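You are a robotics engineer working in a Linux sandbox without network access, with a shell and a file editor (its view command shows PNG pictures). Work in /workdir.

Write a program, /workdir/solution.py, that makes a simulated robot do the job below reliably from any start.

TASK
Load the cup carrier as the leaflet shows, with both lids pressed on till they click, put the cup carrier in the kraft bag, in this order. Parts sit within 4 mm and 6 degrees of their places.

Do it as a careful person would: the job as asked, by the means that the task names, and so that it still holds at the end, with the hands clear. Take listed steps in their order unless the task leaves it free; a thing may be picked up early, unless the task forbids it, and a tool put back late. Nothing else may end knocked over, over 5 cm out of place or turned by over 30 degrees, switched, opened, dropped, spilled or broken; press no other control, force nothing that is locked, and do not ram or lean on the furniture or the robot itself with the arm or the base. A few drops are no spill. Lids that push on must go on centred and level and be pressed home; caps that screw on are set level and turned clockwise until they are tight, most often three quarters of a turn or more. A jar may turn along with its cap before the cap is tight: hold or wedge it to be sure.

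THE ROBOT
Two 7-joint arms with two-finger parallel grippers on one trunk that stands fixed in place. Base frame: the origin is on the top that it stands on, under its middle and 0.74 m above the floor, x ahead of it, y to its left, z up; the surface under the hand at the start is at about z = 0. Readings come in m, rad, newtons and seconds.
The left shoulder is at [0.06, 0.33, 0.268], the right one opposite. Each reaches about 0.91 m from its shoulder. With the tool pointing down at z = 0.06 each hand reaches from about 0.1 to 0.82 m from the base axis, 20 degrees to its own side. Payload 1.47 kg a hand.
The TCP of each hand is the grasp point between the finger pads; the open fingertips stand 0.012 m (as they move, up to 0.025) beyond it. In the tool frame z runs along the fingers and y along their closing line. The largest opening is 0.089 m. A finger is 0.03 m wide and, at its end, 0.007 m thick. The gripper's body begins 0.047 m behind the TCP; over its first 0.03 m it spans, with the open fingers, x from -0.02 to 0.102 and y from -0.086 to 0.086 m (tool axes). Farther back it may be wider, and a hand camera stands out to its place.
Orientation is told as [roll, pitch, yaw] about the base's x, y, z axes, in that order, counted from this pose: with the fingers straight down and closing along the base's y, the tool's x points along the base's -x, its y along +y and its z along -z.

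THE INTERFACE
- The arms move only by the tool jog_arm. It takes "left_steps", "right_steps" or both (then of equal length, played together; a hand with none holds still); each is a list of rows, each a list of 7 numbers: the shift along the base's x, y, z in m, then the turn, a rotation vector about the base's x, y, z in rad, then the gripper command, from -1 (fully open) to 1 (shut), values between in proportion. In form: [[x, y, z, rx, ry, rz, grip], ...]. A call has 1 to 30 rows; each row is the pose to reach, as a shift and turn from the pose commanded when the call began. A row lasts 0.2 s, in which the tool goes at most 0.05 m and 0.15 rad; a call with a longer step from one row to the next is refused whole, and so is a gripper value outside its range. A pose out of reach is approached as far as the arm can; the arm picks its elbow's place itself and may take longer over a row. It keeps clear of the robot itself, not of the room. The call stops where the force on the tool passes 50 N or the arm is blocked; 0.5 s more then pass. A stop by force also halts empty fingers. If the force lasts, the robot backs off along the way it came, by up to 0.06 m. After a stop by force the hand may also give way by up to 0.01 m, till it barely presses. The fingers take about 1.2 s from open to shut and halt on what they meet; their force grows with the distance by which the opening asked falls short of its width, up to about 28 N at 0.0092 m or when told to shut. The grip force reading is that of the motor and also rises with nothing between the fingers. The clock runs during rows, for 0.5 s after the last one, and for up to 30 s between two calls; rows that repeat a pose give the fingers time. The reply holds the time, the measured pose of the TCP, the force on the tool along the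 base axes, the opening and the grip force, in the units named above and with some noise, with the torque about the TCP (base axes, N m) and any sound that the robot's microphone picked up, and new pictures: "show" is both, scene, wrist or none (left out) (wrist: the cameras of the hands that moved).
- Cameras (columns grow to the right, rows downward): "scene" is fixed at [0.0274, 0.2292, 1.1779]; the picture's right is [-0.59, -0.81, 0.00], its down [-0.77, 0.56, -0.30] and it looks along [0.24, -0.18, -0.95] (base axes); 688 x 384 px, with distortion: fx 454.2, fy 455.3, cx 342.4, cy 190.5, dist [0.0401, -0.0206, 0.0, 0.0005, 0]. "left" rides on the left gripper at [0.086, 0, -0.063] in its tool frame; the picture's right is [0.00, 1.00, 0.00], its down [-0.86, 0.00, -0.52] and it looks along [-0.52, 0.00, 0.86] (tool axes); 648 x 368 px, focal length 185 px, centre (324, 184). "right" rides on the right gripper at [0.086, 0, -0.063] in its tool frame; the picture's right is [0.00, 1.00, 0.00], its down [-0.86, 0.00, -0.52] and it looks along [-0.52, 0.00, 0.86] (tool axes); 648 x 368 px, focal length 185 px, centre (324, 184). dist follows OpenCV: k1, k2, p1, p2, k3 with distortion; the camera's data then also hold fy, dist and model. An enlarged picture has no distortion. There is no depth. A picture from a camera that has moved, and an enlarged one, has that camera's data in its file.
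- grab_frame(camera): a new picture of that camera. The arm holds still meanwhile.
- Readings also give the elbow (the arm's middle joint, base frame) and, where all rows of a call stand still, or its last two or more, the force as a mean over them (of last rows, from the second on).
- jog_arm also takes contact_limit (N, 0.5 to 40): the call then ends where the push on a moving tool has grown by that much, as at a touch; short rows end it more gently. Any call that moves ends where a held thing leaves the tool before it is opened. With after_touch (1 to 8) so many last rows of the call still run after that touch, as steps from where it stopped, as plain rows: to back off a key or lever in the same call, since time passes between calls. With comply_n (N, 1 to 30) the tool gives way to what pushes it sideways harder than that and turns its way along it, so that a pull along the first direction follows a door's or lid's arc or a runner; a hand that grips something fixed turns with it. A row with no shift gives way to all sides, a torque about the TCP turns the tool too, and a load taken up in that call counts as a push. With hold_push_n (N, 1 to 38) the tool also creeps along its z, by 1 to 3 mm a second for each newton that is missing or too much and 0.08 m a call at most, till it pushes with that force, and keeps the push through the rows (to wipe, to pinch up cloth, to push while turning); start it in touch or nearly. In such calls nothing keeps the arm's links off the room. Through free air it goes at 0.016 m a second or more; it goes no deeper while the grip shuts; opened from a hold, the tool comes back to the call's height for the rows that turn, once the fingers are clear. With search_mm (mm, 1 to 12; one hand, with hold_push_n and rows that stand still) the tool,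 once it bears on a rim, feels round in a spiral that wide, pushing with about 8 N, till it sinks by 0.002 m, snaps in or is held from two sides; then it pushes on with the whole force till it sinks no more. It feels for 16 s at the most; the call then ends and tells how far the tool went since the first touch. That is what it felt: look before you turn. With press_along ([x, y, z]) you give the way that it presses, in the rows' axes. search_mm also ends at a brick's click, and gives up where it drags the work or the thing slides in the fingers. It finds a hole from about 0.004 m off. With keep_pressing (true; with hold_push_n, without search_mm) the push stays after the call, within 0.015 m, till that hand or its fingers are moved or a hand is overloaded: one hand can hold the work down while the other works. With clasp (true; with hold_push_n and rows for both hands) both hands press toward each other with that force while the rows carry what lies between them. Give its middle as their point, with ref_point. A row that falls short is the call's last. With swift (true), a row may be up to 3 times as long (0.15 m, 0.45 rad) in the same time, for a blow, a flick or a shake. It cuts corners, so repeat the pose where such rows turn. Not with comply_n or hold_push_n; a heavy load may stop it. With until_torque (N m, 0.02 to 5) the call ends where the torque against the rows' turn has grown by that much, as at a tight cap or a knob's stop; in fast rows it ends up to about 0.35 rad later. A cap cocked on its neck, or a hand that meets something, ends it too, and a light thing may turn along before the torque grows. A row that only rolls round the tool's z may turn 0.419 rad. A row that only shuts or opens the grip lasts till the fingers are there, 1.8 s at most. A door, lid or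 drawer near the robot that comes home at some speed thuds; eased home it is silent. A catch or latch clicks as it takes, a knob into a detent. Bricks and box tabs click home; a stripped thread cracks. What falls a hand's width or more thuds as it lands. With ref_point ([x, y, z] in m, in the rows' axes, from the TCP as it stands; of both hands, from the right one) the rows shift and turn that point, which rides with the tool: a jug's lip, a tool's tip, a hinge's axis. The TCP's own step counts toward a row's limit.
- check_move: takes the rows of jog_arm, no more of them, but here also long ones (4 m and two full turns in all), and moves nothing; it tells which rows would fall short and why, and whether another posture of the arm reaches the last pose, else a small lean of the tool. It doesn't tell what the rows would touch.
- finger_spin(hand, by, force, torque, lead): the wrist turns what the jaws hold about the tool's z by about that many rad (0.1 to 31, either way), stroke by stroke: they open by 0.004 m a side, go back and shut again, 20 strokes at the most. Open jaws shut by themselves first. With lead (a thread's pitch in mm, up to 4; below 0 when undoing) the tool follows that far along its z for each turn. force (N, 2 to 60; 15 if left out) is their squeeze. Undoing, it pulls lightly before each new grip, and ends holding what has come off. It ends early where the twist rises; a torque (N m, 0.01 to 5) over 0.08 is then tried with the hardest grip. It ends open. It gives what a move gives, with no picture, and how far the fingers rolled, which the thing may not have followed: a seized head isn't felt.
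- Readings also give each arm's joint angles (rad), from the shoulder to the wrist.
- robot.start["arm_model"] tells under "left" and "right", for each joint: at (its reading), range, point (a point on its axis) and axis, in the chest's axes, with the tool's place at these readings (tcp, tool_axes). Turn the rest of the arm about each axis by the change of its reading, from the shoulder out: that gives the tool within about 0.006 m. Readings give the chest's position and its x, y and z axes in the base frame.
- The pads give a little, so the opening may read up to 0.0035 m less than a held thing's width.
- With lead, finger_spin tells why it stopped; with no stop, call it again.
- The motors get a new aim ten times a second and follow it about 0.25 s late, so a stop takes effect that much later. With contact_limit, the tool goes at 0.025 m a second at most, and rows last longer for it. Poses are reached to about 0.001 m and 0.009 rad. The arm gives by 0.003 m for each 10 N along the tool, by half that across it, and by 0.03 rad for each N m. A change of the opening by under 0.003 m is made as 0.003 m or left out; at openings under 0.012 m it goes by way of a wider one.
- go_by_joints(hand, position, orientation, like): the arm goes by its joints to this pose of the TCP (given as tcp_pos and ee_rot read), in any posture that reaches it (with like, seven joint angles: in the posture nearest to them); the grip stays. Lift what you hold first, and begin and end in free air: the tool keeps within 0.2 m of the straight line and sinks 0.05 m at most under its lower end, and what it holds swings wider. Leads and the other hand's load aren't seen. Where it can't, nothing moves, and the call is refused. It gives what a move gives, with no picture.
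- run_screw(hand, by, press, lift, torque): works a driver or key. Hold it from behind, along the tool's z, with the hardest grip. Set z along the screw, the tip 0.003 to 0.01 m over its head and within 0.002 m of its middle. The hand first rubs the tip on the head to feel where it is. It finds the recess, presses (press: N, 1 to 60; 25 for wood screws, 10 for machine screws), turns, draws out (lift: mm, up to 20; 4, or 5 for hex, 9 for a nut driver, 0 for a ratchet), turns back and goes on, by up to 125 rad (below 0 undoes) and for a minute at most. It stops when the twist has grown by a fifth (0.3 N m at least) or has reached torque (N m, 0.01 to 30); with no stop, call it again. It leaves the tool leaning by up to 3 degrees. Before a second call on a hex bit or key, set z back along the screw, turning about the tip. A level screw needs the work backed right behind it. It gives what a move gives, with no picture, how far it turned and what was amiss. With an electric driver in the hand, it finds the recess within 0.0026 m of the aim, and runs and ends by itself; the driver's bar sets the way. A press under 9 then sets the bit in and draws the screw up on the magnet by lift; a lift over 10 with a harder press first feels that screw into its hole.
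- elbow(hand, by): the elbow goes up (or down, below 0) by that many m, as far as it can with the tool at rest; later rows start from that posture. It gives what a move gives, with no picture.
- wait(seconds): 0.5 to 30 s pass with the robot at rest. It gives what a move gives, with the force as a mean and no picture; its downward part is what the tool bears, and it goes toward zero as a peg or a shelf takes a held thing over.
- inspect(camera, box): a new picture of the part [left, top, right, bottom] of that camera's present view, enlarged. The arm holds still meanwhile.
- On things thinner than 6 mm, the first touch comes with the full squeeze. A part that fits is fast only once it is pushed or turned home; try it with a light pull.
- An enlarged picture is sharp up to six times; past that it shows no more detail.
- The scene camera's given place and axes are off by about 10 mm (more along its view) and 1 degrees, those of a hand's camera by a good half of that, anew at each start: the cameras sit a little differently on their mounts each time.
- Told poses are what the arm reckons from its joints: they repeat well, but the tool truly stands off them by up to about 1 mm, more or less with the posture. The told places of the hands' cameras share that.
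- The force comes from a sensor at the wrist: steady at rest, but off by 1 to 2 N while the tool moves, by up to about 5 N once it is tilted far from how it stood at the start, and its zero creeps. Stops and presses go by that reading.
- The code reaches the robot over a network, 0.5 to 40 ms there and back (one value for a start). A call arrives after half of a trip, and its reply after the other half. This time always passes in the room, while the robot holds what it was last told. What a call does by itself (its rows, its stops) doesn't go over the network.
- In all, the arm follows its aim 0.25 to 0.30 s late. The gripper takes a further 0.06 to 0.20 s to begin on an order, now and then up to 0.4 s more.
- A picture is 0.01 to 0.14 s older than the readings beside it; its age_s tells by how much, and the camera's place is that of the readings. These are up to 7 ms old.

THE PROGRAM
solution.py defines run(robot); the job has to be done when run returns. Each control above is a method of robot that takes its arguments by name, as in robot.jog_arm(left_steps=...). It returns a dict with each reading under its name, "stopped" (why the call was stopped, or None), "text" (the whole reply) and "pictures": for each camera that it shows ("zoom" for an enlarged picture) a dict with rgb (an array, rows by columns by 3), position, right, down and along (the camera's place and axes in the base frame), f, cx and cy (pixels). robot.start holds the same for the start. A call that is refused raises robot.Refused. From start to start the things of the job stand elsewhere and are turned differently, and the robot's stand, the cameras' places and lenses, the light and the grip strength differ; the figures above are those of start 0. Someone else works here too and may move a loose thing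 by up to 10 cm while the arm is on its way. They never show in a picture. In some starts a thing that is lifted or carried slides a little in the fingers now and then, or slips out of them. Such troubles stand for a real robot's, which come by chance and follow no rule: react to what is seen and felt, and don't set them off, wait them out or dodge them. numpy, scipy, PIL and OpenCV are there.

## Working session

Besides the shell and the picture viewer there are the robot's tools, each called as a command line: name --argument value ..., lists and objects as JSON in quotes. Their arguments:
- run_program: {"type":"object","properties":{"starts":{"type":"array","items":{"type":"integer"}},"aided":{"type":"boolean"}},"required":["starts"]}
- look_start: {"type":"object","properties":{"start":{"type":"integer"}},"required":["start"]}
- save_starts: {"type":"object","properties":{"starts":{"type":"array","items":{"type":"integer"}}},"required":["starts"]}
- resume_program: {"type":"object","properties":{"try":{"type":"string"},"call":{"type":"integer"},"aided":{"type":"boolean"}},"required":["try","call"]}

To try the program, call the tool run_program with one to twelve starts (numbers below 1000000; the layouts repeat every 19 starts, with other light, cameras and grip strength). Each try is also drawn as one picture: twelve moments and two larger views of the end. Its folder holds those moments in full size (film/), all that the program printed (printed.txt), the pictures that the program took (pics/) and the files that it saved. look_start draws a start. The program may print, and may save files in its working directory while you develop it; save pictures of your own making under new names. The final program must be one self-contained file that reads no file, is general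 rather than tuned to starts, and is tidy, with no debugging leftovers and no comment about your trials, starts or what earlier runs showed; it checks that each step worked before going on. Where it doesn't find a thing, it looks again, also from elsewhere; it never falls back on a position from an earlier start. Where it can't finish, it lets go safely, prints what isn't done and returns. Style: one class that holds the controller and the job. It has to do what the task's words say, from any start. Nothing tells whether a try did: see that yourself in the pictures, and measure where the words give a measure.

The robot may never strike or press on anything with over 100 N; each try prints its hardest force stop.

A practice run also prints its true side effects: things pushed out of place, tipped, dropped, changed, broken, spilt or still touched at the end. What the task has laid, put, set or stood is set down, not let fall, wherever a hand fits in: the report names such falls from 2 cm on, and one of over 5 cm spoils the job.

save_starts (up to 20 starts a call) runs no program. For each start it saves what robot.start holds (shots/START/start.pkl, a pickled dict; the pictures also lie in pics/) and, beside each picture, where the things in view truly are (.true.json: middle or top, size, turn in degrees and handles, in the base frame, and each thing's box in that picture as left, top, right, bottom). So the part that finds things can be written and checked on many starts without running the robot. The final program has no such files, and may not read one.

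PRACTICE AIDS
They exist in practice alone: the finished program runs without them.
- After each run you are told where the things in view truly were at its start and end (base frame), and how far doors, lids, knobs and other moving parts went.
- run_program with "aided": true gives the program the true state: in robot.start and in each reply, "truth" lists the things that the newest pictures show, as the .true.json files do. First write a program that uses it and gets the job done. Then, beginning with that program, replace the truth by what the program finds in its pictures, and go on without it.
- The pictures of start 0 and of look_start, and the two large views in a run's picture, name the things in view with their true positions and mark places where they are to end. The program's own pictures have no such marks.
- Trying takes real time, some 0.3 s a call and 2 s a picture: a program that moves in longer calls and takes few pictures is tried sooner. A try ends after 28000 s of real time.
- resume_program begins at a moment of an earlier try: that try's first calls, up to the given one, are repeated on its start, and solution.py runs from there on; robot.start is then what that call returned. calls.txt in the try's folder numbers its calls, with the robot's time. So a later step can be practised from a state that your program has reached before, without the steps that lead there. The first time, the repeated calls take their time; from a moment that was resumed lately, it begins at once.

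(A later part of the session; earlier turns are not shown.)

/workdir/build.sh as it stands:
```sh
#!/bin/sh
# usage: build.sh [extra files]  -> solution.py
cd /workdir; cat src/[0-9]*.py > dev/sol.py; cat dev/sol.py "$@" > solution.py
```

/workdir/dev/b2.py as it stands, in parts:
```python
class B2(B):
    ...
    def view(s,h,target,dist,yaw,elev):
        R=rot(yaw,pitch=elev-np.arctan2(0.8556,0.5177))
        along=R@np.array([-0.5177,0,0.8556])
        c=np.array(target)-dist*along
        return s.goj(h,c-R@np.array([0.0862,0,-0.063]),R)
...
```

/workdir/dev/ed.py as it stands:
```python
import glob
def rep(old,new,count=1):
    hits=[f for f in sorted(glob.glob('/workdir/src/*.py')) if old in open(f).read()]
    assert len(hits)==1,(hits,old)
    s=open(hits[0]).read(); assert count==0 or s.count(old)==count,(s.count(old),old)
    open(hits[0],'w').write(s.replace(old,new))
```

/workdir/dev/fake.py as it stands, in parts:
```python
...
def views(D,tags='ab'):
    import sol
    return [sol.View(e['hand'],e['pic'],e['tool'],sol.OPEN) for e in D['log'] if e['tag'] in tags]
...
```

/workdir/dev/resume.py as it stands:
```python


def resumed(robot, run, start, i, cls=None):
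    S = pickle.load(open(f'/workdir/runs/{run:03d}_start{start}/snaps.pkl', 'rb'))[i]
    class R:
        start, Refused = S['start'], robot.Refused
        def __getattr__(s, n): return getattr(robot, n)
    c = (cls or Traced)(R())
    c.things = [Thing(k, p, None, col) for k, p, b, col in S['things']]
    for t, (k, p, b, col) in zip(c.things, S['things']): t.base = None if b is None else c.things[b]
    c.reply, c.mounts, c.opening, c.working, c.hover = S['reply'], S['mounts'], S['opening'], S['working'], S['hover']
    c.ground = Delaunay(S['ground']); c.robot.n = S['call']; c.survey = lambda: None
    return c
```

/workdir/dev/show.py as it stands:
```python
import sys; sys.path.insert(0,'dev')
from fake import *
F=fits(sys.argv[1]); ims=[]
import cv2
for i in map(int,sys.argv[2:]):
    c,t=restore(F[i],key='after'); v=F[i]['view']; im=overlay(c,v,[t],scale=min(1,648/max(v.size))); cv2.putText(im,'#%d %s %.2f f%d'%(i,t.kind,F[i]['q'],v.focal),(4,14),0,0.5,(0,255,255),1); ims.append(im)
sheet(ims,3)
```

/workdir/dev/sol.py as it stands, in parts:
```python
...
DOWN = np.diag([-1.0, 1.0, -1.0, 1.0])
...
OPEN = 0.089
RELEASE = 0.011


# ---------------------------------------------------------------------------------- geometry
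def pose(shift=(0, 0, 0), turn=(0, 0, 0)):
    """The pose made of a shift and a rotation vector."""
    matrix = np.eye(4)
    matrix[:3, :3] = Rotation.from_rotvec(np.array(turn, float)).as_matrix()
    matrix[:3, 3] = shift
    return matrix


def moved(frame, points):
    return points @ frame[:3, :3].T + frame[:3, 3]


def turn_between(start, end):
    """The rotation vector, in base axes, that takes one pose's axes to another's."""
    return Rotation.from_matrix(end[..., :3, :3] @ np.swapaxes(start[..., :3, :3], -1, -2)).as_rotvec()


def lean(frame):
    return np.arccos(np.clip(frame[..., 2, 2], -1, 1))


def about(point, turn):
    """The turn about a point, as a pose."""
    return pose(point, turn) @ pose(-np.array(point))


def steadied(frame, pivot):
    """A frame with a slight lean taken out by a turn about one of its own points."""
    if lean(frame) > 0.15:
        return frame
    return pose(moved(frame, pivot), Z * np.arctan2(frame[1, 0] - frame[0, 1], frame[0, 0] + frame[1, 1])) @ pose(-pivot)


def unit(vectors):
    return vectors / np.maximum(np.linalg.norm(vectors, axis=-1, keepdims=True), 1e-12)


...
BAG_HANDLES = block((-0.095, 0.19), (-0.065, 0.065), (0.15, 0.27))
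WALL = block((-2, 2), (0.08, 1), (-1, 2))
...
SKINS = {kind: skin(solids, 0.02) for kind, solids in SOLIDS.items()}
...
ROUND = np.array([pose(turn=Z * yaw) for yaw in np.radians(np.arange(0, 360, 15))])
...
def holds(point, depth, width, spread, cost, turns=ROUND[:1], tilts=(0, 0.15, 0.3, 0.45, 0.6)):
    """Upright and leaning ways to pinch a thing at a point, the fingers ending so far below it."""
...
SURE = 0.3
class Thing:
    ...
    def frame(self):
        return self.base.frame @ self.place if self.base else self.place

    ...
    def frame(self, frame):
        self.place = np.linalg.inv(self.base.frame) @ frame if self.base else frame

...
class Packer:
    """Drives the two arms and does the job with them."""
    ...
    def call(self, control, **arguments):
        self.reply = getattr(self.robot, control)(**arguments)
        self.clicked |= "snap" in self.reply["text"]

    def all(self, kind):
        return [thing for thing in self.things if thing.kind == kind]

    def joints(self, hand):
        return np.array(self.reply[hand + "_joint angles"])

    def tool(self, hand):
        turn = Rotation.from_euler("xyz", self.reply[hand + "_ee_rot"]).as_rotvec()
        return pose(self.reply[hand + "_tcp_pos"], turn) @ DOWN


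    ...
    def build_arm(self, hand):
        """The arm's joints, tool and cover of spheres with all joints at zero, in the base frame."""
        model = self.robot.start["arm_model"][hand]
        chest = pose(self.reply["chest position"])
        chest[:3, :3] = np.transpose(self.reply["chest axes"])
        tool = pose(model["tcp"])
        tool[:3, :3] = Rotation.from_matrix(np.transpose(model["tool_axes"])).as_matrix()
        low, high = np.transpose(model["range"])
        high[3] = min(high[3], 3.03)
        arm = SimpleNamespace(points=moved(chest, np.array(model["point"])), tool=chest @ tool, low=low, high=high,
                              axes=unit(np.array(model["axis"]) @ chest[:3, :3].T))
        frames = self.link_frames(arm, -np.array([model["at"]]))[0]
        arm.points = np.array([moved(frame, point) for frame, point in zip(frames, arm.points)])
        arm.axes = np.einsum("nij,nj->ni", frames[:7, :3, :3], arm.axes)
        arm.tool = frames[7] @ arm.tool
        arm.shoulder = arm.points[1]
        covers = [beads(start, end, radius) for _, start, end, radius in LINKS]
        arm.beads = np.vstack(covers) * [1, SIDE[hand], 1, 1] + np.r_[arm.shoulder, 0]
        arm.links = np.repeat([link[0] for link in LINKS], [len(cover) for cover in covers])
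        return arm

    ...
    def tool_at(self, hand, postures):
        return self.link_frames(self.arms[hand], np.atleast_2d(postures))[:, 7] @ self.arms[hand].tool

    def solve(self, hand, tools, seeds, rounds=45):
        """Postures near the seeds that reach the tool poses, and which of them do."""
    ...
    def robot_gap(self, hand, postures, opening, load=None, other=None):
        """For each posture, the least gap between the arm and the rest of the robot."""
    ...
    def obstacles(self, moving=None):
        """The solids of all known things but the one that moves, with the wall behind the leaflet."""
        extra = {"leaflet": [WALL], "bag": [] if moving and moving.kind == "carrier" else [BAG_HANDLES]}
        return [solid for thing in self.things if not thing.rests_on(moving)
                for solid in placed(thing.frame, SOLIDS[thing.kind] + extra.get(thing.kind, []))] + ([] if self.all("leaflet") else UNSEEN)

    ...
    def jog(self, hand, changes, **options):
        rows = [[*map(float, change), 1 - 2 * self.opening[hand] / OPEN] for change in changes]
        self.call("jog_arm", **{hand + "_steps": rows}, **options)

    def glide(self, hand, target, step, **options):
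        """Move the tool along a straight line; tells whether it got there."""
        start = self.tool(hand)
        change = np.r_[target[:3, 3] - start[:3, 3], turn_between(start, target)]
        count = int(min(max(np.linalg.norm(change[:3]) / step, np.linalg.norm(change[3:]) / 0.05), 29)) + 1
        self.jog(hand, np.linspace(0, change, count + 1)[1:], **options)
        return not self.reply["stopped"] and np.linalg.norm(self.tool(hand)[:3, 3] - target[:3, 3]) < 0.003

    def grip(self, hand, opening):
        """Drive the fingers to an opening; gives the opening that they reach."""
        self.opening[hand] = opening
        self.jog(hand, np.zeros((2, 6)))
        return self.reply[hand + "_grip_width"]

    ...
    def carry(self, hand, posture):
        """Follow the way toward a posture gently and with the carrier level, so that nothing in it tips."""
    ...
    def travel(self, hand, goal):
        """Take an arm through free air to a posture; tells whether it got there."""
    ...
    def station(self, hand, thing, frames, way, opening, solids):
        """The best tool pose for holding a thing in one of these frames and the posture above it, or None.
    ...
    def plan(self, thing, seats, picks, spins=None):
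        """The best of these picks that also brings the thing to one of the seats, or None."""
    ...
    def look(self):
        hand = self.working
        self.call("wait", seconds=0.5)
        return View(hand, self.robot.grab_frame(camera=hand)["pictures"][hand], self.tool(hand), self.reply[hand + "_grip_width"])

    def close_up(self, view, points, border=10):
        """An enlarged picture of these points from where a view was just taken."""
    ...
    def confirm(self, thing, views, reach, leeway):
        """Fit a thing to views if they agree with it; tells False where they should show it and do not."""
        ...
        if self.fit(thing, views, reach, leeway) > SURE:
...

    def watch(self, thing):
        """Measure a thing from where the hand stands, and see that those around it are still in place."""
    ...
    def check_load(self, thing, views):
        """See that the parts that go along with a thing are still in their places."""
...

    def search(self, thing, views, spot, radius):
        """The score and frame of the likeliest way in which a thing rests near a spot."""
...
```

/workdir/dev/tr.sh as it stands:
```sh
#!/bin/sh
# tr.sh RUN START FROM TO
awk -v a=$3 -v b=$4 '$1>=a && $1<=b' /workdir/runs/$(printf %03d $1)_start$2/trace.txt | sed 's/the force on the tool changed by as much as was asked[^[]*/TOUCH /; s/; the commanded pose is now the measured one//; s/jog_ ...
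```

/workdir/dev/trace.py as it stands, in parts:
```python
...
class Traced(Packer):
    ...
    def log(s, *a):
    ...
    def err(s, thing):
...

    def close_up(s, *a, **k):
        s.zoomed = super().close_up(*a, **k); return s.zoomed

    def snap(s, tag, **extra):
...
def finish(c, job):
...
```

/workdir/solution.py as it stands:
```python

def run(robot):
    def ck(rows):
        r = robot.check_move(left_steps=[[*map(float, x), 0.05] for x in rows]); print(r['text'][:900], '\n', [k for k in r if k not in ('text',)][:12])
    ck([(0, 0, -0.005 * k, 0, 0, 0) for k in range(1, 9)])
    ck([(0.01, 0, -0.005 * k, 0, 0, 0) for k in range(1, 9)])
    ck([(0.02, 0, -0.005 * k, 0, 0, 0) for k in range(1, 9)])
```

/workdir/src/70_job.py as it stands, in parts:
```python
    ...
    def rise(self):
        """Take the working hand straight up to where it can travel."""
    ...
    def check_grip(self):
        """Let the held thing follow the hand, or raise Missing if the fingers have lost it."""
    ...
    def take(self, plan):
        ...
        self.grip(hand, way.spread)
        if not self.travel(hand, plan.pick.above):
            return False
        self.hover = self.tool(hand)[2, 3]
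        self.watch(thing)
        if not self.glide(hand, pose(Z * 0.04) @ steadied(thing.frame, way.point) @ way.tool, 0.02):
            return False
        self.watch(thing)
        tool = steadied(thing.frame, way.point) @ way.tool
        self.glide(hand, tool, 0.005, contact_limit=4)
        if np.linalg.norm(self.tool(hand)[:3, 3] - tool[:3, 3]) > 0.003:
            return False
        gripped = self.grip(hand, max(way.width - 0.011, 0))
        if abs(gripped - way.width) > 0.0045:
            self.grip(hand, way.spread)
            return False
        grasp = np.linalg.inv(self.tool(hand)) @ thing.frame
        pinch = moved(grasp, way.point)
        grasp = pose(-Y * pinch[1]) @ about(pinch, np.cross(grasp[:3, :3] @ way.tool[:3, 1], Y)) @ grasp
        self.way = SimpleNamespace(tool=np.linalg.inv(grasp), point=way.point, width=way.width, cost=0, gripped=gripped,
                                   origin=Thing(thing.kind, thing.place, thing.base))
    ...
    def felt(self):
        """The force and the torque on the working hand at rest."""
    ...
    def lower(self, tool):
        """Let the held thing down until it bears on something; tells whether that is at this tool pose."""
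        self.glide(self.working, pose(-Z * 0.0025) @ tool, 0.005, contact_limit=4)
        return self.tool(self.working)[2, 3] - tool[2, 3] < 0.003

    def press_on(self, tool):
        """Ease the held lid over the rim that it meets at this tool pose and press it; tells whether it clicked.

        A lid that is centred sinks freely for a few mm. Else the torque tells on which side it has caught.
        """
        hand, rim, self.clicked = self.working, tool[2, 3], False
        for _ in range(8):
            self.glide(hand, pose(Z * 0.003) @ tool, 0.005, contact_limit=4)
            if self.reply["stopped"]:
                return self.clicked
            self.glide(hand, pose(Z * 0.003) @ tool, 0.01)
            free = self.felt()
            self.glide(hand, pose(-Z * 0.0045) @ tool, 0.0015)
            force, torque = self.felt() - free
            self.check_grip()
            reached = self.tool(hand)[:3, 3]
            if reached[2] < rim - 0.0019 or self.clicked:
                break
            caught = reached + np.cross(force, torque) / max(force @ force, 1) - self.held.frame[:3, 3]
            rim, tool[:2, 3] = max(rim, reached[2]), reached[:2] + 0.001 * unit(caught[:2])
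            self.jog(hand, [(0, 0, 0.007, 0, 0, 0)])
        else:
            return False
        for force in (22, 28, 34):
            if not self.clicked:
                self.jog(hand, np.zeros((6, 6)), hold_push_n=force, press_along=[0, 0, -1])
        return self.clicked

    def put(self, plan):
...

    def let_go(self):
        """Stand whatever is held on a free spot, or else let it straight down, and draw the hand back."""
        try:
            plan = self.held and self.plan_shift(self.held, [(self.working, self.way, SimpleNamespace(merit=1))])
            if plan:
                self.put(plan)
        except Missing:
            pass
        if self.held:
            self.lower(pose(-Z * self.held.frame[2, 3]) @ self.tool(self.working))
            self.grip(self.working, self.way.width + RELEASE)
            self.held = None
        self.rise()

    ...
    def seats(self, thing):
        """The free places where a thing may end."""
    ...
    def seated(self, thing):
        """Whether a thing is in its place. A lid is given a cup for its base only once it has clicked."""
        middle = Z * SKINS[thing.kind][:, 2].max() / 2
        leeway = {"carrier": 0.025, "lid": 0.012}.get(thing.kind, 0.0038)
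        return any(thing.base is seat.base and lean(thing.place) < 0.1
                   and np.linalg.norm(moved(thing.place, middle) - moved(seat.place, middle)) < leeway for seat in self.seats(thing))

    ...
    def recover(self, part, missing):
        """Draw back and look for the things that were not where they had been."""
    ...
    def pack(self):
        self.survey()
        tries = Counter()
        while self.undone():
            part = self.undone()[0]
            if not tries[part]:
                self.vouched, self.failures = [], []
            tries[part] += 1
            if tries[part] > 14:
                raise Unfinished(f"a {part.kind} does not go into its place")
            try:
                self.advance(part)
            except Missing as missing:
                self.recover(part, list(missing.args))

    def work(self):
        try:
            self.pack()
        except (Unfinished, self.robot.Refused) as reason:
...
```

resume_program --try "023_start10" --call 137 --aided true

```text
start 10: the program ran to its end; ended at 169 s after 3 calls; force stops 0; side effects: none; picture: runs/027_start10/film.png
truly, at the start (base frame, m): cup carrier middle [0.189, -0.148, 0.089], turned 74.0 degrees; black tea cup middle [0.345, -0.001, 0.058], turned 6.0 degrees; syrup vial middle [0.166, 0.313, 0.035], turned 154.0 degrees; green tea cup middle [0.413, 0.236, 0.058], turned 28.0 degrees; syrup vial middle [0.106, 0.05, 0.035], turned 164.0 degrees; paper-wrapped straw middle [0.293, 0.249, 0.08], turned -85.0 degrees; paper-wrapped straw middle [0.243, 0.245, 0.08], turned -85.0 degrees; napkin bundle middle [0.168, 0.238, 0.05], turned -175.0 degrees; sip lid middle [0.326, 0.11, 0.01], turned 15.0 degrees; sip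 lid middle [0.396, 0.383, 0.01], turned -28.0 degrees; kraft bag middle [0.259, -0.41, 0.075]
truly, at the end (base frame, m): cup carrier middle [0.189, -0.148, 0.089], turned 74.0 degrees; black tea cup middle [0.345, -0.001, 0.058], turned 6.0 degrees; syrup vial middle [0.166, 0.313, 0.035], turned 154.0 degrees; green tea cup middle [0.413, 0.236, 0.058], turned 28.0 degrees; syrup vial middle [0.167, -0.091, 0.047], turned 27.0 degrees; paper-wrapped straw middle [0.293, 0.249, 0.08], turned -85.0 degrees; paper-wrapped straw middle [0.243, 0.245, 0.08], turned -85.0 degrees; napkin bundle middle [0.168, 0.238, 0.05], turned -175.0 degrees; sip lid middle [0.326, 0.11, 0.01], turned 15.0 degrees; sip lid middle [0.396, 0.383, 0.01], turned -28.0 degrees; kraft bag middle [0.259, -0.41, 0.075]; straw stand middle [0.218, 0.242, 0.02], turned -175.0 degrees
left hand would fall short: row 5, 6, 7, 8 (row 5: the arm would meet the robot's body; short by 0.005 m and 0.0 rad; no clear posture reaches the last pose from here; it does with the tool turned by [0.209, 0.0, -0.14] rad about the base axes) 
 ['stopped', 'left hand would fall short', 'truth', 'pictures']
every row is in reach 
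 ['stopped', 'every row is in reach', 'truth', 'pictures']
every row is in reach 
 ['stopped', 'every row is in reach', 'truth', 'pictures']
```

```bash
cd /workdir && cat > /tmp/x1.py <<'EOF'
import re
def run(robot):
    c = resumed(robot, 23, 10, 2); c.call('wait', seconds=0.5); start = c.tool('left'); sh = c.arms['left'].shoulder; out = []
    for bearing in (0, -0.9):
      for tilt in (0.9, 0.6, 0.3, 0):
        for z in (0.02, 0.045, 0.07, 0.1, 0.14):
            T = [pose(sh * [1, 1, 0], Z * bearing) @ pose((r, 0, z), Y * tilt) @ pose(turn=Z * np.pi) @ DOWN for r in np.r_[0.3, np.linspace(0.2, 0.06, 29)]]
            rows = [[*map(float, np.r_[t[:3, 3] - start[:3, 3], turn_between(start, t)]), 0.05] for t in T]
            text = robot.check_move(left_steps=rows)['text']
            m = re.search(r'\(row (\d+): ([^;]*); short by ([\d.]+)', text)
            if not m: print(bearing, tilt, z, text[:100]); continue
            k = int(m.group(1)) - 2
            q = c.joints('left')[None]
            for t in T[:k + 1]: q, g = c.solve('left', t, q, 12)
            print(bearing, tilt, z, 'r %.3f' % np.linalg.norm(T[k][:2, 3] - sh[:2]), m.group(2)[-25:], m.group(3), 'elbow %.2f' % q[0, 3], g, 'gap %.3f' % c.robot_gap('left', q, 0.042)[0])
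EOF
sed 's/high\[3\] = min(high\[3\], 3.03)/pass/' -i dev/sol.py; cat dev/sol.py dev/trace.py dev/resume.py /tmp/x1.py > solution.py
```

```text
(no output)
```

resume_program --try "023_start10" --call 137 --aided true

```text
start 10: the program ran to its end; ended at 174 s after 41 calls; force stops 0; side effects: none; picture: runs/028_start10/film.png
truly, at the start (base frame, m): cup carrier middle [0.189, -0.148, 0.089], turned 74.0 degrees; black tea cup middle [0.345, -0.001, 0.058], turned 6.0 degrees; syrup vial middle [0.166, 0.313, 0.035], turned 154.0 degrees; green tea cup middle [0.413, 0.236, 0.058], turned 28.0 degrees; syrup vial middle [0.106, 0.05, 0.035], turned 164.0 degrees; paper-wrapped straw middle [0.293, 0.249, 0.08], turned -85.0 degrees; paper-wrapped straw middle [0.243, 0.245, 0.08], turned -85.0 degrees; napkin bundle middle [0.168, 0.238, 0.05], turned -175.0 degrees; sip lid middle [0.326, 0.11, 0.01], turned 15.0 degrees; sip lid middle [0.396, 0.383, 0.01], turned -28.0 degrees; kraft bag middle [0.259, -0.41, 0.075]
truly, at the end (base frame, m): cup carrier middle [0.189, -0.148, 0.089], turned 74.0 degrees; black tea cup middle [0.345, -0.001, 0.058], turned 6.0 degrees; syrup vial middle [0.166, 0.313, 0.035], turned 154.0 degrees; green tea cup middle [0.413, 0.236, 0.058], turned 28.0 degrees; syrup vial middle [0.167, -0.091, 0.047], turned 27.0 degrees; paper-wrapped straw middle [0.293, 0.249, 0.08], turned -85.0 degrees; paper-wrapped straw middle [0.243, 0.245, 0.08], turned -85.0 degrees; napkin bundle middle [0.168, 0.238, 0.05], turned -175.0 degrees; sip lid middle [0.326, 0.11, 0.01], turned 15.0 degrees; sip lid middle [0.396, 0.383, 0.01], turned -28.0 degrees; kraft bag middle [0.259, -0.41, 0.075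]; straw stand middle [0.218, 0.242, 0.02], turned -175.0 degrees
ld meet the robot's body 0.006 elbow 2.88 [ True] gap 0.026
0 0.3 0.02 r 0.100 uld meet the robot's body 0.007 elbow 3.11 [False] gap 0.053
0 0.3 0.045 r 0.100 uld meet the robot's body 0.006 elbow 3.11 [False] gap 0.045
0 0.3 0.07 r 0.100 uld meet the robot's body 0.007 elbow 3.11 [False] gap 0.037
0 0.3 0.1 r 0.100 uld meet the robot's body 0.007 elbow 3.11 [False] gap 0.024
0 0.3 0.14 r 0.100 uld meet the robot's body 0.003 elbow 3.03 [ True] gap 0.020
0 0 0.02 r 0.175 nd (1 is at the shoulder) 0.005 elbow 3.11 [False] gap 0.056
0 0 0.045 r 0.170 nd (1 is at the shoulder) 0.006 elbow 3.11 [False] gap 0.056
0 0 0.07 r 0.160 nd (1 is at the shoulder) 0.004 elbow 3.11 [False] gap 0.056
0 0 0.1 r 0.140 nd (1 is at the shoulder) 0.004 elbow 3.11 [False] gap 0.044
0 0 0.14 r 0.130 uld meet the robot's body 0.006 elbow 3.11 [False] gap 0.022
-0.9 0.9 0.02 r 0.085 uld meet the robot's body 0.004 elbow 2.82 [ True] gap 0.014
-0.9 0.9 0.045 r 0.105 uld meet the robot's body 0.005 elbow 2.76 [ True] gap 0.034
-0.9 0.9 0.07 r 0.105 uld meet the robot's body 0.005 elbow 2.76 [ True] gap 0.033
-0.9 0.9 0.1 r 0.100 uld meet the robot's body 0.004 elbow 2.76 [ True] gap 0.028
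-0.9 0.9 0.14 r 0.090 uld meet the robot's body 0.008 elbow 2.76 [ True] gap 0.019
-0.9 0.6 0.02 r 0.085 uld meet the robot's body 0.006 elbow 3.06 [ True] gap 0.016
-0.9 0.6 0.045 r 0.100 uld meet the robot's body 0.007 elbow 3.00 [ True] gap 0.031
-0.9 0.6 0.07 r 0.100 uld meet the robot's body 0.007 elbow 2.98 [ True] gap 0.030
-0.9 0.6 0.1 r 0.100 uld meet the robot's body 0.007 elbow 2.95 [ True] gap 0.030
-0.9 0.6 0.14 r 0.090 uld meet the robot's body 0.006 elbow 2.91 [ True] gap 0.021
-0.9 0.3 0.02 r 0.100 uld meet the robot's body 0.007 elbow 3.11 [False] gap 0.056
-0.9 0.3 0.045 r 0.095 uld meet the robot's body 0.006 elbow 3.11 [False] gap 0.050
-0.9 0.3 0.07 r 0.100 uld meet the robot's body 0.003 elbow 3.11 [False] gap 0.041
-0.9 0.3 0.1 r 0.100 uld meet the robot's body 0.003 elbow 3.11 [False] gap 0.027
-0.9 0.3 0.14 r 0.090 uld meet the robot's body 0.005 elbow 3.07 [ True] gap 0.010
-0.9 0 0.02 r 0.175 nd (1 is at the shoulder) 0.005 elbow 3.11 [False] gap 0.056
-0.9 0 0.045 r 0.170 nd (1 is at the shoulder) 0.005 elbow 3.11 [False] gap 0.056
-0.9 0 0.07 r 0.160 nd (1 is at the shoulder) 0.004 elbow 3.11 [False] gap 0.056
-0.9 0 0.1 r 0.140 nd (1 is at the shoulder) 0.004 elbow 3.11 [False] gap 0.044
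-0.9 0 0.14 r 0.130 uld meet the robot's body 0.004 elbow 3.11 [False] gap 0.022
```

```bash
cd /workdir && python3 - <<'EOF'
import sys; sys.path.insert(0,'dev')
from ed import rep
rep("        high[3] = min(high[3], 3.03)\n","")
rep("""    (0, (-0.05, 0, -0.245), (-0.09, 0, -0.245), 0.025),
""","""    (0, (0, 0, -0.21), (0, 0, -0.2), 0.069),
    (0, (-0.05, 0, -0.245), (-0.09, 0, -0.245), 0.025),
""")
rep('''"straw": holds((0, 0, 0.139), 0.009, 0.01, 0.028, 0.7),''','''"straw": holds((0, 0, 0.139), 0.009, 0.01, 0.044, 0.7),''')
rep('''        except self.robot.Refused:
            return 0
''','''        except self.robot.Refused:
            return self.carry(hand, posture) if np.abs(posture - self.joints(hand)).max() < 1 else 0
''')
rep('''        """Follow the way toward a posture gently and with the carrier level, so that nothing in it tips."""''',
    '''        """Lead the tool gently along the way toward a posture; the carrier is kept level, so that nothing in it tips."""''')
rep('''            tools = np.array([steadied(tool @ np.linalg.inv(self.way.tool), self.way.point) @ self.way.tool for tool in tools])
''','''            if self.holds("carrier"):
                tools = np.array([steadied(tool @ np.linalg.inv(self.way.tool), self.way.point) @ self.way.tool for tool in tools])
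''')
rep('''        return share if np.linalg.norm(self.tool(hand)[:3, 3] - start[:3, 3] - changes[-1, :3]) < 0.01 else 0''',
    '''        return share if np.linalg.norm(self.tool(hand)[:3, 3] - tools[-1, :3, 3]) < 0.01 else 0''')
rep('''        changes = np.c_[tools[:, :3, 3] - tools[0, :3, 3], turn_between(start, tools)]
        self.jog(hand, changes[1:])
''','''        self.jog(hand, np.c_[tools[1:, :3, 3] - tools[0, :3, 3], turn_between(start, tools[1:])])
''')
rep('''self.carry if self.held and self.held.kind == "carrier" else self.swing''','''self.carry if self.holds("carrier") else self.swing''')
rep('''    def joints(self, hand):''','''    def holds(self, kind):
        return bool(self.held) and self.held.kind == kind

    def joints(self, hand):''')
rep('''if kind == "napkin" and self.held and self.held.kind == kind:''','''if kind == "napkin" and self.holds(kind):''')
rep('''    def rests_on(self, other):''','''    @property
    def socketed(self):
        """Whether it sits in a hole or on a rim, where it can lean a little."""
        return bool(self.base) and self.kind != "carrier"

    def rests_on(self, other):''')
# fits from several starts
rep('''    def refine_mount(self, hand, views):''','''    def fit_from(self, thing, starts, *settings):
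        """Fit a thing from each of several (handicap, frame) and keep the best; gives its score."""
        fits = []
        for handicap, thing.frame in starts:
            fits.append((self.fit(thing, *settings) - handicap, thing.frame))
        score, thing.frame = max(fits, key=lambda fit: fit[0])
        return score

    def locate(self, thing, views, reach, leeway=STANDING):
        """Fit a thing near its last frame; a straw may have tipped in its hole since."""
        starts, pivot = [(0, thing.frame)], Z * 0.025
        if thing.kind == "straw" and thing.base:
            upright = steadied(thing.frame, pivot)
            starts += [(0.02, upright)] + [(0.04, upright @ about(pivot, tip * spin[:3, 0])) for tip in (0.05, 0.09) for spin in ROUND[::2]]
        return self.fit_from(thing, starts, views, reach, SEATED if thing.socketed else leeway)

    def refine_mount(self, hand, views):''')
rep('''    def confirm(self, thing, views, reach, leeway):''','''    def confirm(self, thing, views, reach, leeway=STANDING):''')
rep('''        if self.fit(thing, views, reach, leeway) > SURE:''','''        if self.locate(thing, views, reach, leeway) > SURE:''')
rep('''self.confirm(other, [view], 0.006, STANDING)''','''self.confirm(other, [view], 0.006)''')
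rep('''self.confirm(thing, [close], 0.004, SEATED if thing.base else NEARBY)''','''self.confirm(thing, [close], 0.004, NEARBY)''')
rep('''        if not thing.base:
            # Its height''','''        if not thing.socketed:
            # Its height''')
rep('''self.confirm(part, views, 0.004, SEATED)''','''self.confirm(part, views, 0.004)''')
rep('''stays = self.fit(thing, views, 0.006, SEATED if thing.base else STANDING)''','''stays = self.locate(thing, views, 0.006)''')
rep('''self.fit(thing, views, 0.004, SEATED if thing.base else STANDING)''','''self.locate(thing, views, 0.004)''')
rep('''        best, least = before, 0.25
        for slide, turn in product((0, 0.004, 0.008, 0.012), (0, -0.06, 0.06, -0.14, 0.14, -0.25, 0.25)):
            thing.frame = pose(-Z * slide) @ about(pinch, axes[:, 1] * turn) @ before
            score = self.fit(thing, views, 0.003, GRIPPED, axes) - 3 * slide - 0.15 * abs(turn)
            if score > least:
                best, least = thing.frame, score + 0.02
        thing.frame, self.way.tool = best, np.linalg.inv(best) @ view.tool
''','''        starts = [(3 * slide + 0.15 * abs(turn) + 0.02 * bool(slide or turn), pose(-Z * slide) @ about(pinch, axes[:, 1] * turn) @ before)
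                  for slide, turn in product((0, 0.004, 0.008, 0.012), (0, -0.06, 0.06, -0.14, 0.14, -0.25, 0.25))]
        if self.fit_from(thing, starts, views, 0.003, GRIPPED, axes) > 0.25:
            self.way.tool = np.linalg.inv(thing.frame) @ view.tool
        self.check_grip()
''')
rep('''        self.check_load(thing, [self.watch(thing)])
        return True
''','''        self.watch(thing)
        return True

    def straighten(self, straw):
        """Look closely at a straw and, while it leans in its hole, close the fingers on it where it should stand."""
        carrier, pinches = straw.base, 0
        seat = min(self.seats(straw), key=lambda seat: np.linalg.norm(seat.place[:3, 3] - straw.place[:3, 3]))
        for _ in range(6):
            leaning = straw.place
            straw.place = seat.place
            picks = list(self.picks(straw, ROUND[np.abs(ROUND[:, :2, 1] @ unit(leaning[:2, 2])) > 0.9 * (lean(leaning) > 0.03) - 0.01]))
            straw.place = leaning
            if not picks:
                break
            hand, way, pick = max(picks, key=lambda pick: pick[2].merit - pick[1].cost + 0.2 * (pick[0] == self.working))
            seat.frame = pick.tool @ np.linalg.inv(way.tool)
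            if not self.approach(hand, way, pick):
                break
            for _ in range(2):
                if not self.glide(hand, pose(Z * 0.04) @ seat.frame @ way.tool, 0.02):
                    break
                close = self.close_up(self.look(), moved(straw.frame, SKINS["straw"]), 25)
                if self.locate(straw, [close], 0.004) > SURE and np.linalg.norm(moved(straw.place, Z * 0.075)[:2] - seat.place[:2, 3]) < 0.0025:
                    self.rise()
                    return True
            self.rise()
        return False
''')
rep('''        self.use(hand)
        self.grip(hand, way.spread)
        if not self.travel(hand, plan.pick.above):
            return False
        self.hover = self.tool(hand)[2, 3]
        self.watch(thing)
''','''        if not self.approach(hand, way, plan.pick):
            return False
        self.watch(thing)
''')
rep('''    def take(self, plan):''','''    def approach(self, hand, way, station):
        """Bring a hand, opened for a hold, above a station; tells whether it got there."""
        self.use(hand)
        self.grip(hand, way.spread)
        self.hover = self.tool_at(hand, station.above)[0, 2, 3]
        return self.travel(hand, station.above)

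    def take(self, plan):''')
rep('''    def picks(self, thing):''','''    def picks(self, thing, spins=None):''')
rep('''        frames = steadied(thing.frame, HOLDS[thing.kind][0].point) @ SPINS.get(thing.kind, ROUND)[:1 if thing.kind == "carrier" else None]
''','''        spins = SPINS.get(thing.kind, ROUND)[:1 if thing.kind == "carrier" else None] if spins is None else spins
        frames = steadied(thing.frame, HOLDS[thing.kind][0].point) @ spins
''')
EOF
grep -n "def straighten" -A32 src/70_job.py | head -5
```

```text
132:    def straighten(self, straw):
133-        """Look closely at a straw and, while it leans in its hole, close the fingers on it where it should stand."""
134-        carrier, pinches = straw.base, 0
135-        seat = min(self.seats(straw), key=lambda seat: np.linalg.norm(seat.place[:3, 3] - straw.place[:3, 3]))
136-        for _ in range(6):
```

```bash
cd /workdir && python3 - <<'EOF'
import sys,re; sys.path.insert(0,'dev')
from ed import rep
s=open('src/70_job.py').read()
a=s.index('    def straighten(self, straw):'); b=s.index('    def let_go(self):')
s=s[:a]+'''    def straighten(self, straw):
        """Look closely at a straw in its hole; tells whether it stands upright. If not, pinch it along its lean."""
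        seat = min(self.seats(straw), key=lambda seat: np.linalg.norm(seat.place[:3, 3] - straw.place[:3, 3]))
        leaning, straw.place = straw.place, seat.place
        picks = list(self.picks(straw, ROUND[np.abs(ROUND[:, :2, 1] @ leaning[:2, 2]) > 0.95 * lean(leaning) - 0.002]))
        hand, way, pick = max(picks, key=lambda pick: pick[2].merit - pick[1].cost + 0.2 * (pick[0] == self.working), default=[None] * 3)
        straw.place, upright = leaning, False
        if hand and self.approach(hand, way, pick) and self.glide(hand, pose(Z * 0.04) @ pick.tool, 0.02):
            seen = self.locate(straw, [self.close_up(self.look(), moved(seat.frame, SKINS["straw"]), 30)], 0.004) > SURE
            upright = seen and lean(straw.frame) < 0.04
            if seen and not upright and abs(unit(straw.frame[:2, 2]) @ pick.tool[:2, 1]) > 0.8 and self.reach(hand, pick.tool):
                self.grip(hand, 0)
                self.grip(hand, way.spread)
        self.rise()
        return upright

'''+s[b:]
open('src/70_job.py','w').write(s)
rep('''        tool = steadied(thing.frame, way.point) @ way.tool
        self.glide(hand, tool, 0.005, contact_limit=4)
        if np.linalg.norm(self.tool(hand)[:3, 3] - tool[:3, 3]) > 0.003:
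            return False
''','''        if not self.reach(hand, steadied(thing.frame, way.point) @ way.tool):
            return False
''')
rep('''    def grip(self, hand, opening):''','''    def reach(self, hand, target):
        """Move the tool slowly, stopping at a touch; tells whether it got to the target."""
        self.glide(hand, target, 0.005, contact_limit=4)
        return np.linalg.norm(self.tool(hand)[:3, 3] - target[:3, 3]) < 0.003

    def grip(self, hand, opening):''')
rep('''        self.glide(self.working, pose(-Z * 0.0025) @ tool, 0.005, contact_limit=4)''','''        self.reach(self.working, pose(-Z * 0.0025) @ tool)''')
rep('''            self.glide(hand, pose(Z * 0.003) @ tool, 0.005, contact_limit=4)''','''            self.reach(hand, pose(Z * 0.003) @ tool)''')
rep('''                self.jog(hand, np.zeros((6, 6)), hold_push_n=force, press_along=[0, 0, -1])
''','''                self.jog(hand, np.zeros((6, 6)), hold_push_n=force, press_along=[0, 0, -1])
        self.jog(hand, [(0, 0, GIVE * (self.felt() - free)[0, 2], 0, 0, 0)])
''')
rep('''RELEASE = 0.011
''','''RELEASE = 0.011
GIVE = 0.0006
''')
rep('''        extra = {"leaflet": [WALL], "bag": [] if moving and moving.kind == "carrier" else [BAG_HANDLES]}
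''','''        bagging = moving and (moving.kind == "carrier" or any(map(moving.rests_on, self.all("bag"))))
        extra = {"leaflet": [WALL], "bag": [] if bagging else [BAG_HANDLES]}
''')
rep('''        leeway = {"carrier": 0.025, "lid": 0.012}.get(thing.kind, 0.0038)
        return any(thing.base is seat.base and lean(thing.place) < 0.1
''','''        leeway = 0.025 if thing.kind == "carrier" else 0.01
        return any(thing.base is seat.base and lean(thing.place) < 0.15
''')
rep('''                self.recover(part, list(missing.args))
''','''                self.recover(part, list(missing.args))
        for straw in self.all("straw"):
            if not any(self.straighten(straw) for _ in range(5)):
                print("A straw was not seen to stand upright in its hole.")
''')
s=open('dev/trace.py').read()
s=s.replace('''    def close_up(s, *a, **k):''','''    def fit_from(s, thing, starts, views, *a):
        if len(starts) < 2 or s.quiet: return super().fit_from(thing, starts, views, *a)
        before = thing.frame; s.quiet = True; q = super().fit_from(thing, starts, views, *a); s.quiet = False
        if len(views) == 1:
            s.log('   fit#%d' % len(s.fits), 'multi', thing.kind, 'q %.2f' % q, s.err(thing))
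            s.fits.append(dict(kind=thing.kind, before=before, after=thing.frame, view=views[0], reach=a[0], leeway=a[1], axes=np.eye(3), q=q, state=[(t.kind, t.frame, t is thing) for t in s.things],
                               mounts={h: m.copy() for h, m in s.mounts.items()}, truth=s.robot.truth, call=s.robot.n))
        return q

    def straighten(s, straw):
        s.snap('straighten'); n = s.robot.n; r = super().straighten(straw); s.log('STRAIGHTEN', r, s.robot.n - n, 'calls'); return r

    def grip(s, hand, opening):
        r = super().grip(hand, opening)
        if np.linalg.norm(s.reply[hand + '_contact_force']) > 5: s.log('  grip force', s.reply[hand + '_contact_force'])
        return r

    def close_up(s, *a, **k):''')
open('dev/trace.py','w').write(s)
EOF
cat > /tmp/x1.py <<'EOF'

def run(robot):
    c = resumed(robot, 23, 2, 14); finish(c, c.work)
EOF
./build.sh dev/trace.py dev/resume.py /tmp/x1.py
```

```text
(no output)
```

resume_program --try "023_start2" --call 459 --aided true

```text
start 2: the program ran to its end; ended at 607 s after 47 calls; force stops 0; side effects: none; picture: runs/029_start2/film.png
truly, at the start (base frame, m): cup carrier middle [0.355, 0.156, 0.089], turned 92.0 degrees; black tea cup middle [0.358, 0.468, 0.058], turned -86.0 degrees; syrup vial middle [0.149, 0.658, 0.035], turned 158.0 degrees; green tea cup middle [0.271, 0.47, 0.058], turned -2.0 degrees; syrup vial middle [0.083, 0.692, 0.035], turned 158.0 degrees; paper-wrapped straw middle [0.19, 0.447, 0.08], turned -117.0 degrees; paper-wrapped straw middle [0.145, 0.469, 0.08], turned -117.0 degrees; napkin bundle middle [0.078, 0.503, 0.05], turned 153.0 degrees; sip lid middle [0.236, 0.059, 0.01], turned -91.0 degrees; sip lid middle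 [0.146, 0.244, 0.01], turned 157.0 degrees; kraft bag middle [0.259, -0.11, 0.075]
truly, at the end (base frame, m): cup carrier middle [0.256, -0.111, 0.089], turned 90.0 degrees; black tea cup middle [0.273, -0.162, 0.07], turned 134.0 degrees; syrup vial middle [0.219, -0.161, 0.047], turned -157.0 degrees; green tea cup middle [0.272, -0.059, 0.07], turned 133.0 degrees; syrup vial middle [0.219, -0.061, 0.047], turned 130.0 degrees; paper-wrapped straw middle [0.218, -0.191, 0.087], turned -15.0 degrees; paper-wrapped straw middle [0.22, -0.031, 0.087], turned 135.0 degrees; napkin bundle middle [0.218, -0.111, 0.057], turned -90.0 degrees; sip lid middle [0.273, -0.162, 0.132], turned 105.0 degrees; sip lid middle [0.272, -0.059, 0.132], turned -27.0 degrees; kraft bag middle [0.256, -0.112, 0.075]
```

```bash
cd /workdir && dev/tr.sh 29 2 0 900
```

```text
 459     0   snap#0 advance carrier
 459     0 TAKE carrier left lean 0 margins 1.00 1.00 [340.2 181.1  -0. ] -> bag
 464   540    fit#1 zoom carrier q 0.82 n 101 d [-0.1 -0.1 -0.7] [0.  0.  0.1] err [-0.7  0.  -1.2] tilt 0.0/0
 468   543    fit#2 zoom carrier q 0.74 n 81 d [-0.1  0.2 -0.1] [ 0.   0.  -0.1] err [-0.4  0.  -0.6] tilt 0.0/0
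 473   548    fit#3 HELD carrier q 0.74 d [1.4 0.2 0.1] [ 0.1 -0.7 -0. ] err [ 0.  -0.2 -0.5] tilt 0.7/0
 474   551 PUT carrier bag width 0.0060
 479   565    fit#5 HELD carrier q 0.66 d [-1.2  0.   8.1] [ 0.   0.4 -0. ] err [-0.3 -0.   1.1] tilt 0.7/1
 483   567    fit#7 HELD carrier q 0.65 d [0.4 0.1 0. ] [ 0.  -0.2 -0. ] err [-0.2  0.1  0.3] tilt 0.4/0
 484   575    stop row 30 (left hand): TOUCH [] [ 268.6 -110.6  188. ] [-0.2, 0.8, -5.3] 0.006
 489   579    fit#9 zoom carrier q 0.60 n 105 d [ 0.9  1.6 -1.8] [-0.  -0.   0.4] err [-1.3 -0.4 -1.3] tilt 0.0/0
 489   579   done [1.4 1.6 1. ] lean 0.0
 489   579   snap#1 straighten
 495   588    fit#10 multi straw q 0.85 err [-0.1 -0.3  1.3] tilt 0.1/0
 496   589 STRAIGHTEN True 7 calls
 496   589   snap#2 straighten
 502   598    fit#11 multi straw q 0.82 err [-0.9 -0.4  1.4] tilt 0.3/0
 503   600 STRAIGHTEN True 7 calls
```

```bash
cd /workdir && cat > /tmp/x1.py <<'EOF'

def run(robot):
    c = resumed(robot, 29, 2, 1); c.call('wait', seconds=0.5); finish(c, c.work)
EOF
./build.sh dev/trace.py dev/resume.py /tmp/x1.py
```

```text
(no output)
```

resume_program --try "023_start2" --call 489 --aided true

```text
start 2: the program ran to its end; ended at 682 s after 77 calls; force stops 0; side effects: none; picture: runs/030_start2/film.png
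truly, at the start (base frame, m): cup carrier middle [0.355, 0.156, 0.089], turned 92.0 degrees; black tea cup middle [0.358, 0.468, 0.058], turned -86.0 degrees; syrup vial middle [0.149, 0.658, 0.035], turned 158.0 degrees; green tea cup middle [0.271, 0.47, 0.058], turned -2.0 degrees; syrup vial middle [0.083, 0.692, 0.035], turned 158.0 degrees; paper-wrapped straw middle [0.19, 0.447, 0.08], turned -117.0 degrees; paper-wrapped straw middle [0.145, 0.469, 0.08], turned -117.0 degrees; napkin bundle middle [0.078, 0.503, 0.05], turned 153.0 degrees; sip lid middle [0.236, 0.059, 0.01], turned -91.0 degrees; sip lid middle [0.146, 0.244, 0.01], turned 157.0 degrees; kraft bag middle [0.259, -0.11, 0.075]
truly, at the end (base frame, m): cup carrier middle [0.34, 0.18, 0.089], turned -30.0 degrees; black tea cup middle [0.287, 0.19, 0.069], turned 14.0 degrees; syrup vial middle [0.314, 0.237, 0.047], turned 83.0 degrees; green tea cup middle [0.376, 0.141, 0.069], turned 13.0 degrees; paper-wrapped straw middle [0.288, 0.252, 0.087], turned -135.0 degrees; paper-wrapped straw middle [0.431, 0.17, 0.087], turned 15.0 degrees; napkin bundle middle [0.359, 0.213, 0.057], turned 151.0 degrees; sip lid middle [0.287, 0.19, 0.132], turned -15.0 degrees; sip lid middle [0.376, 0.141, 0.132], turned -147.0 degrees; kraft bag middle [0.259, -0.11, 0.074]
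A straw was not seen to stand upright in its hole.
A straw was not seen to stand upright in its hole.
```

```bash
cd /workdir && dev/tr.sh 30 2 0 900; python3 dev/show.py 30 0 1 2 3 4 5 2>&1 | tail -1
```

```text
 490   579   snap#0 straighten
 496   587    fit#0 multi straw q 0.18 err [ -69.8 -284.7    1.4] tilt 1.4/0
 497   589 STRAIGHTEN False 7 calls
 497   589   snap#1 straighten
 503   596    fit#1 multi straw q 0.18 err [ -69.3 -285.4    1.3] tilt 2.0/0
 504   597 STRAIGHTEN False 7 calls
 504   597   snap#2 straighten
 510   603    fit#2 multi straw q 0.18 err [-211.5 -203.2    1.1] tilt 2.3/3
 511   605 STRAIGHTEN False 7 calls
 511   605   snap#3 straighten
 517   612    fit#3 multi straw q 0.18 err [-211.4 -204.2    1.2] tilt 1.1/3
 518   613 STRAIGHTEN False 7 calls
 518   613   snap#4 straighten
 524   620    fit#4 multi straw q 0.20 err [-211.6 -205.1    1.2] tilt 0.7/3
 525   622 STRAIGHTEN False 7 calls
 525   622   snap#5 straighten
 531   631    fit#5 multi straw q 0.22 err [-211.  -362.9    0.8] tilt 0.5/3
 532   632 STRAIGHTEN False 7 calls
 532   632   snap#6 straighten
 538   640    fit#6 multi straw q 0.32 err [-215.6 -359.6    0.5] tilt 5.8/3
 542   648 STRAIGHTEN False 10 calls
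 542   648   snap#7 straighten
 548   654    fit#7 multi straw q 0.30 err [-216.  -355.7    0.4] tilt 2.9/3
 549   656 STRAIGHTEN False 7 calls
 549   656   snap#8 straighten
 555   663    fit#8 multi straw q 0.21 err [-216.1 -355.5    0.5] tilt 2.6/3
 556   664 STRAIGHTEN False 7 calls
 556   664   snap#9 straighten
 562   671    fit#9 multi straw q 0.21 err [-216.8 -355.4    0.5] tilt 2.5/3
 563   672 STRAIGHTEN False 7 calls
```

```bash
cd /workdir && python3 - <<'EOF'
import sys,re; sys.path.insert(0,'dev')
from ed import rep
rep('''SKINS["straw"]), 30)], 0.004) > SURE''','''SKINS["straw"]), 30)], 0.004) > SURE + 0.1''')
EOF
cat > /tmp/x1.py <<'EOF'

class Exp(Traced):
    carry = Packer.swing

def run(robot):
    c = resumed(robot, 23, 2, 14, Exp); finish(c, c.work)
EOF
./build.sh dev/trace.py dev/resume.py /tmp/x1.py
```

```text
(no output)
```

resume_program --try "023_start2" --call 459 --aided true

```text
start 2: the program ran to its end; ended at 601 s after 46 calls; force stops 0; side effects: none; picture: runs/031_start2/film.png
truly, at the start (base frame, m): cup carrier middle [0.355, 0.156, 0.089], turned 92.0 degrees; black tea cup middle [0.358, 0.468, 0.058], turned -86.0 degrees; syrup vial middle [0.149, 0.658, 0.035], turned 158.0 degrees; green tea cup middle [0.271, 0.47, 0.058], turned -2.0 degrees; syrup vial middle [0.083, 0.692, 0.035], turned 158.0 degrees; paper-wrapped straw middle [0.19, 0.447, 0.08], turned -117.0 degrees; paper-wrapped straw middle [0.145, 0.469, 0.08], turned -117.0 degrees; napkin bundle middle [0.078, 0.503, 0.05], turned 153.0 degrees; sip lid middle [0.236, 0.059, 0.01], turned -91.0 degrees; sip lid middle [0.146, 0.244, 0.01], turned 157.0 degrees; kraft bag middle [0.259, -0.11, 0.075]
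truly, at the end (base frame, m): cup carrier middle [0.256, -0.111, 0.089], turned 90.0 degrees; black tea cup middle [0.272, -0.162, 0.07], turned 134.0 degrees; syrup vial middle [0.219, -0.161, 0.047], turned -157.0 degrees; green tea cup middle [0.272, -0.059, 0.07], turned 133.0 degrees; syrup vial middle [0.219, -0.061, 0.047], turned 130.0 degrees; paper-wrapped straw middle [0.219, -0.191, 0.087], turned -15.0 degrees; paper-wrapped straw middle [0.219, -0.03, 0.087], turned 136.0 degrees; napkin bundle middle [0.217, -0.109, 0.057], turned -91.0 degrees; sip lid middle [0.272, -0.162, 0.132], turned 105.0 degrees; sip lid middle [0.272, -0.059, 0.132], turned -27.0 degrees; kraft bag middle [0.256, -0.109, 0.075]
```

```bash
cd /workdir && dev/tr.sh 31 2 0 900
```

```text
 459     0   snap#0 advance carrier
 459     0 TAKE carrier left lean 0 margins 1.00 1.00 [340.2 181.1  -0. ] -> bag
 464   540    fit#1 zoom carrier q 0.81 n 101 d [-0.2  0.  -0.7] [0. 0. 0.] err [-0.9  0.1 -1.2] tilt 0.0/0
 468   543    fit#2 zoom carrier q 0.78 n 81 d [-0.1  0.1 -0.4] [ 0.   0.  -0.5] err [-0.6 -0.2 -0.9] tilt 0.0/0
 473   548    fit#3 HELD carrier q 0.72 d [1.9 0.2 0.4] [ 0.  -1.1 -0. ] err [-0.2 -0.5 -0.6] tilt 1.1/0
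 474   551 PUT carrier bag width 0.0060
 478   556    fit#5 HELD carrier q 0.63 d [-1.3 -0.  -0.4] [0.  0.2 0. ] err [-0.5 -1.   0.5] tilt 0.8/0
 482   558    fit#7 HELD carrier q 0.70 d [ 0.   0.1 -0.3] [ 0.1  0.  -0. ] err [-0.3 -0.6  0.5] tilt 0.1/1
 483   566    stop row 30 (left hand): TOUCH [] [ 269.8 -110.8  178.9] [0.1, 0.3, -5.3] 0.006
 488   570    fit#9 zoom carrier q 0.58 n 105 d [ 1.3 -1.7 -0.8] [ 0.  -0.   0.4] err [-1.8 -1.  -0.3] tilt 0.0/0
 488   570   done [ 1.5 -1.7  1. ] lean 0.0
 488   570   snap#1 straighten
 494   578    fit#10 multi straw q 0.85 err [-0.7  0.   1.1] tilt 0.3/0
 495   580 STRAIGHTEN True 7 calls
 495   580   snap#2 straighten
 501   590    fit#11 multi straw q 0.62 err [-1.2 -0.5  1. ] tilt 0.1/0
 502   592 STRAIGHTEN True 7 calls
```

```bash
cd /workdir && cat > /tmp/x1.py <<'EOF'

class Exp(Traced):
    def lower(s, tool):
        for k in range(3):
            s.jog(s.working, [(0.012 * a, 0.012 * b, 0.03, 0, 0, 0) for a, b in [(0, 0), (0, 0), (1, 0), (1, 1), (0, 1), (-1, 0), (0, -1), (1, 0), (0, 1), (0, 0)]] + [(0,) * 6] * 2)
        return super().lower(tool)

def run(robot):
    c = resumed(robot, 23, 2, 14, Exp); finish(c, c.work)
EOF
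./build.sh dev/trace.py dev/resume.py /tmp/x1.py
```

```text
(no output)
```

resume_program --try "023_start2" --call 459 --aided true

```text
start 2: the program ran to its end; ended at 658 s after 77 calls; force stops 0; side effects: none; picture: runs/032_start2/film.png
truly, at the start (base frame, m): cup carrier middle [0.355, 0.156, 0.089], turned 92.0 degrees; black tea cup middle [0.358, 0.468, 0.058], turned -86.0 degrees; syrup vial middle [0.149, 0.658, 0.035], turned 158.0 degrees; green tea cup middle [0.271, 0.47, 0.058], turned -2.0 degrees; syrup vial middle [0.083, 0.692, 0.035], turned 158.0 degrees; paper-wrapped straw middle [0.19, 0.447, 0.08], turned -117.0 degrees; paper-wrapped straw middle [0.145, 0.469, 0.08], turned -117.0 degrees; napkin bundle middle [0.078, 0.503, 0.05], turned 153.0 degrees; sip lid middle [0.236, 0.059, 0.01], turned -91.0 degrees; sip lid middle [0.146, 0.244, 0.01], turned 157.0 degrees; kraft bag middle [0.259, -0.11, 0.075]
truly, at the end (base frame, m): cup carrier middle [0.256, -0.11, 0.089], turned 90.0 degrees; black tea cup middle [0.273, -0.161, 0.07], turned 134.0 degrees; syrup vial middle [0.219, -0.16, 0.047], turned -157.0 degrees; green tea cup middle [0.272, -0.058, 0.07], turned 133.0 degrees; syrup vial middle [0.219, -0.06, 0.047], turned 130.0 degrees; paper-wrapped straw middle [0.219, -0.189, 0.087], turned -15.0 degrees; paper-wrapped straw middle [0.22, -0.03, 0.087], turned 136.0 degrees; napkin bundle middle [0.218, -0.11, 0.057], turned -90.0 degrees; sip lid middle [0.273, -0.161, 0.132], turned 105.0 degrees; sip lid middle [0.272, -0.058, 0.132], turned -26.0 degrees; kraft bag middle [0.257, -0.111, 0.075]
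```

```bash
cd /workdir && dev/tr.sh 32 2 480 900
```

```text
 483   567    fit#7 HELD carrier q 0.63 d [-0.2 -0.   0.2] [ 0. -0. -0.] err [-0.4 -0.7  1. ] tilt 0.2/0
 487   584    stop row 30 (left hand): TOUCH [] [ 270.8 -110.2  182.1] [0.1, 0.5, -5.2] 0.006
 492   588    fit#9 zoom carrier q 0.61 n 104 d [ 1.7  0.7 -1.2] [-0.  -0.   0.6] err [-0.7 -0.7 -0.7] tilt 0.0/0
 492   588   done [2.  0.7 1. ] lean 0.0
 492   588   snap#1 straighten
 498   596    fit#10 multi straw q 0.85 err [-0.2 -0.2  1. ] tilt 5.7/5
 499   598 STRAIGHTEN False 7 calls
 499   598   snap#2 straighten
 505   606    fit#11 multi straw q 0.83 err [-0.4  0.   1.1] tilt 5.0/5
 509   614 STRAIGHTEN False 10 calls
 509   614   snap#3 straighten
 515   620    fit#12 multi straw q 0.90 err [-0.4  0.2  0.7] tilt 4.7/5
 519   628 STRAIGHTEN False 10 calls
 519   628   snap#4 straighten
 525   634    fit#13 multi straw q 0.56 err [-1.2 -0.2  0.9] tilt 0.1/0
 526   636 STRAIGHTEN True 7 calls
 526   636   snap#5 straighten
 532   647    fit#14 multi straw q 0.63 err [-0.4 -0.2  1.2] tilt 0.2/0
 533   649 STRAIGHTEN True 7 calls
```

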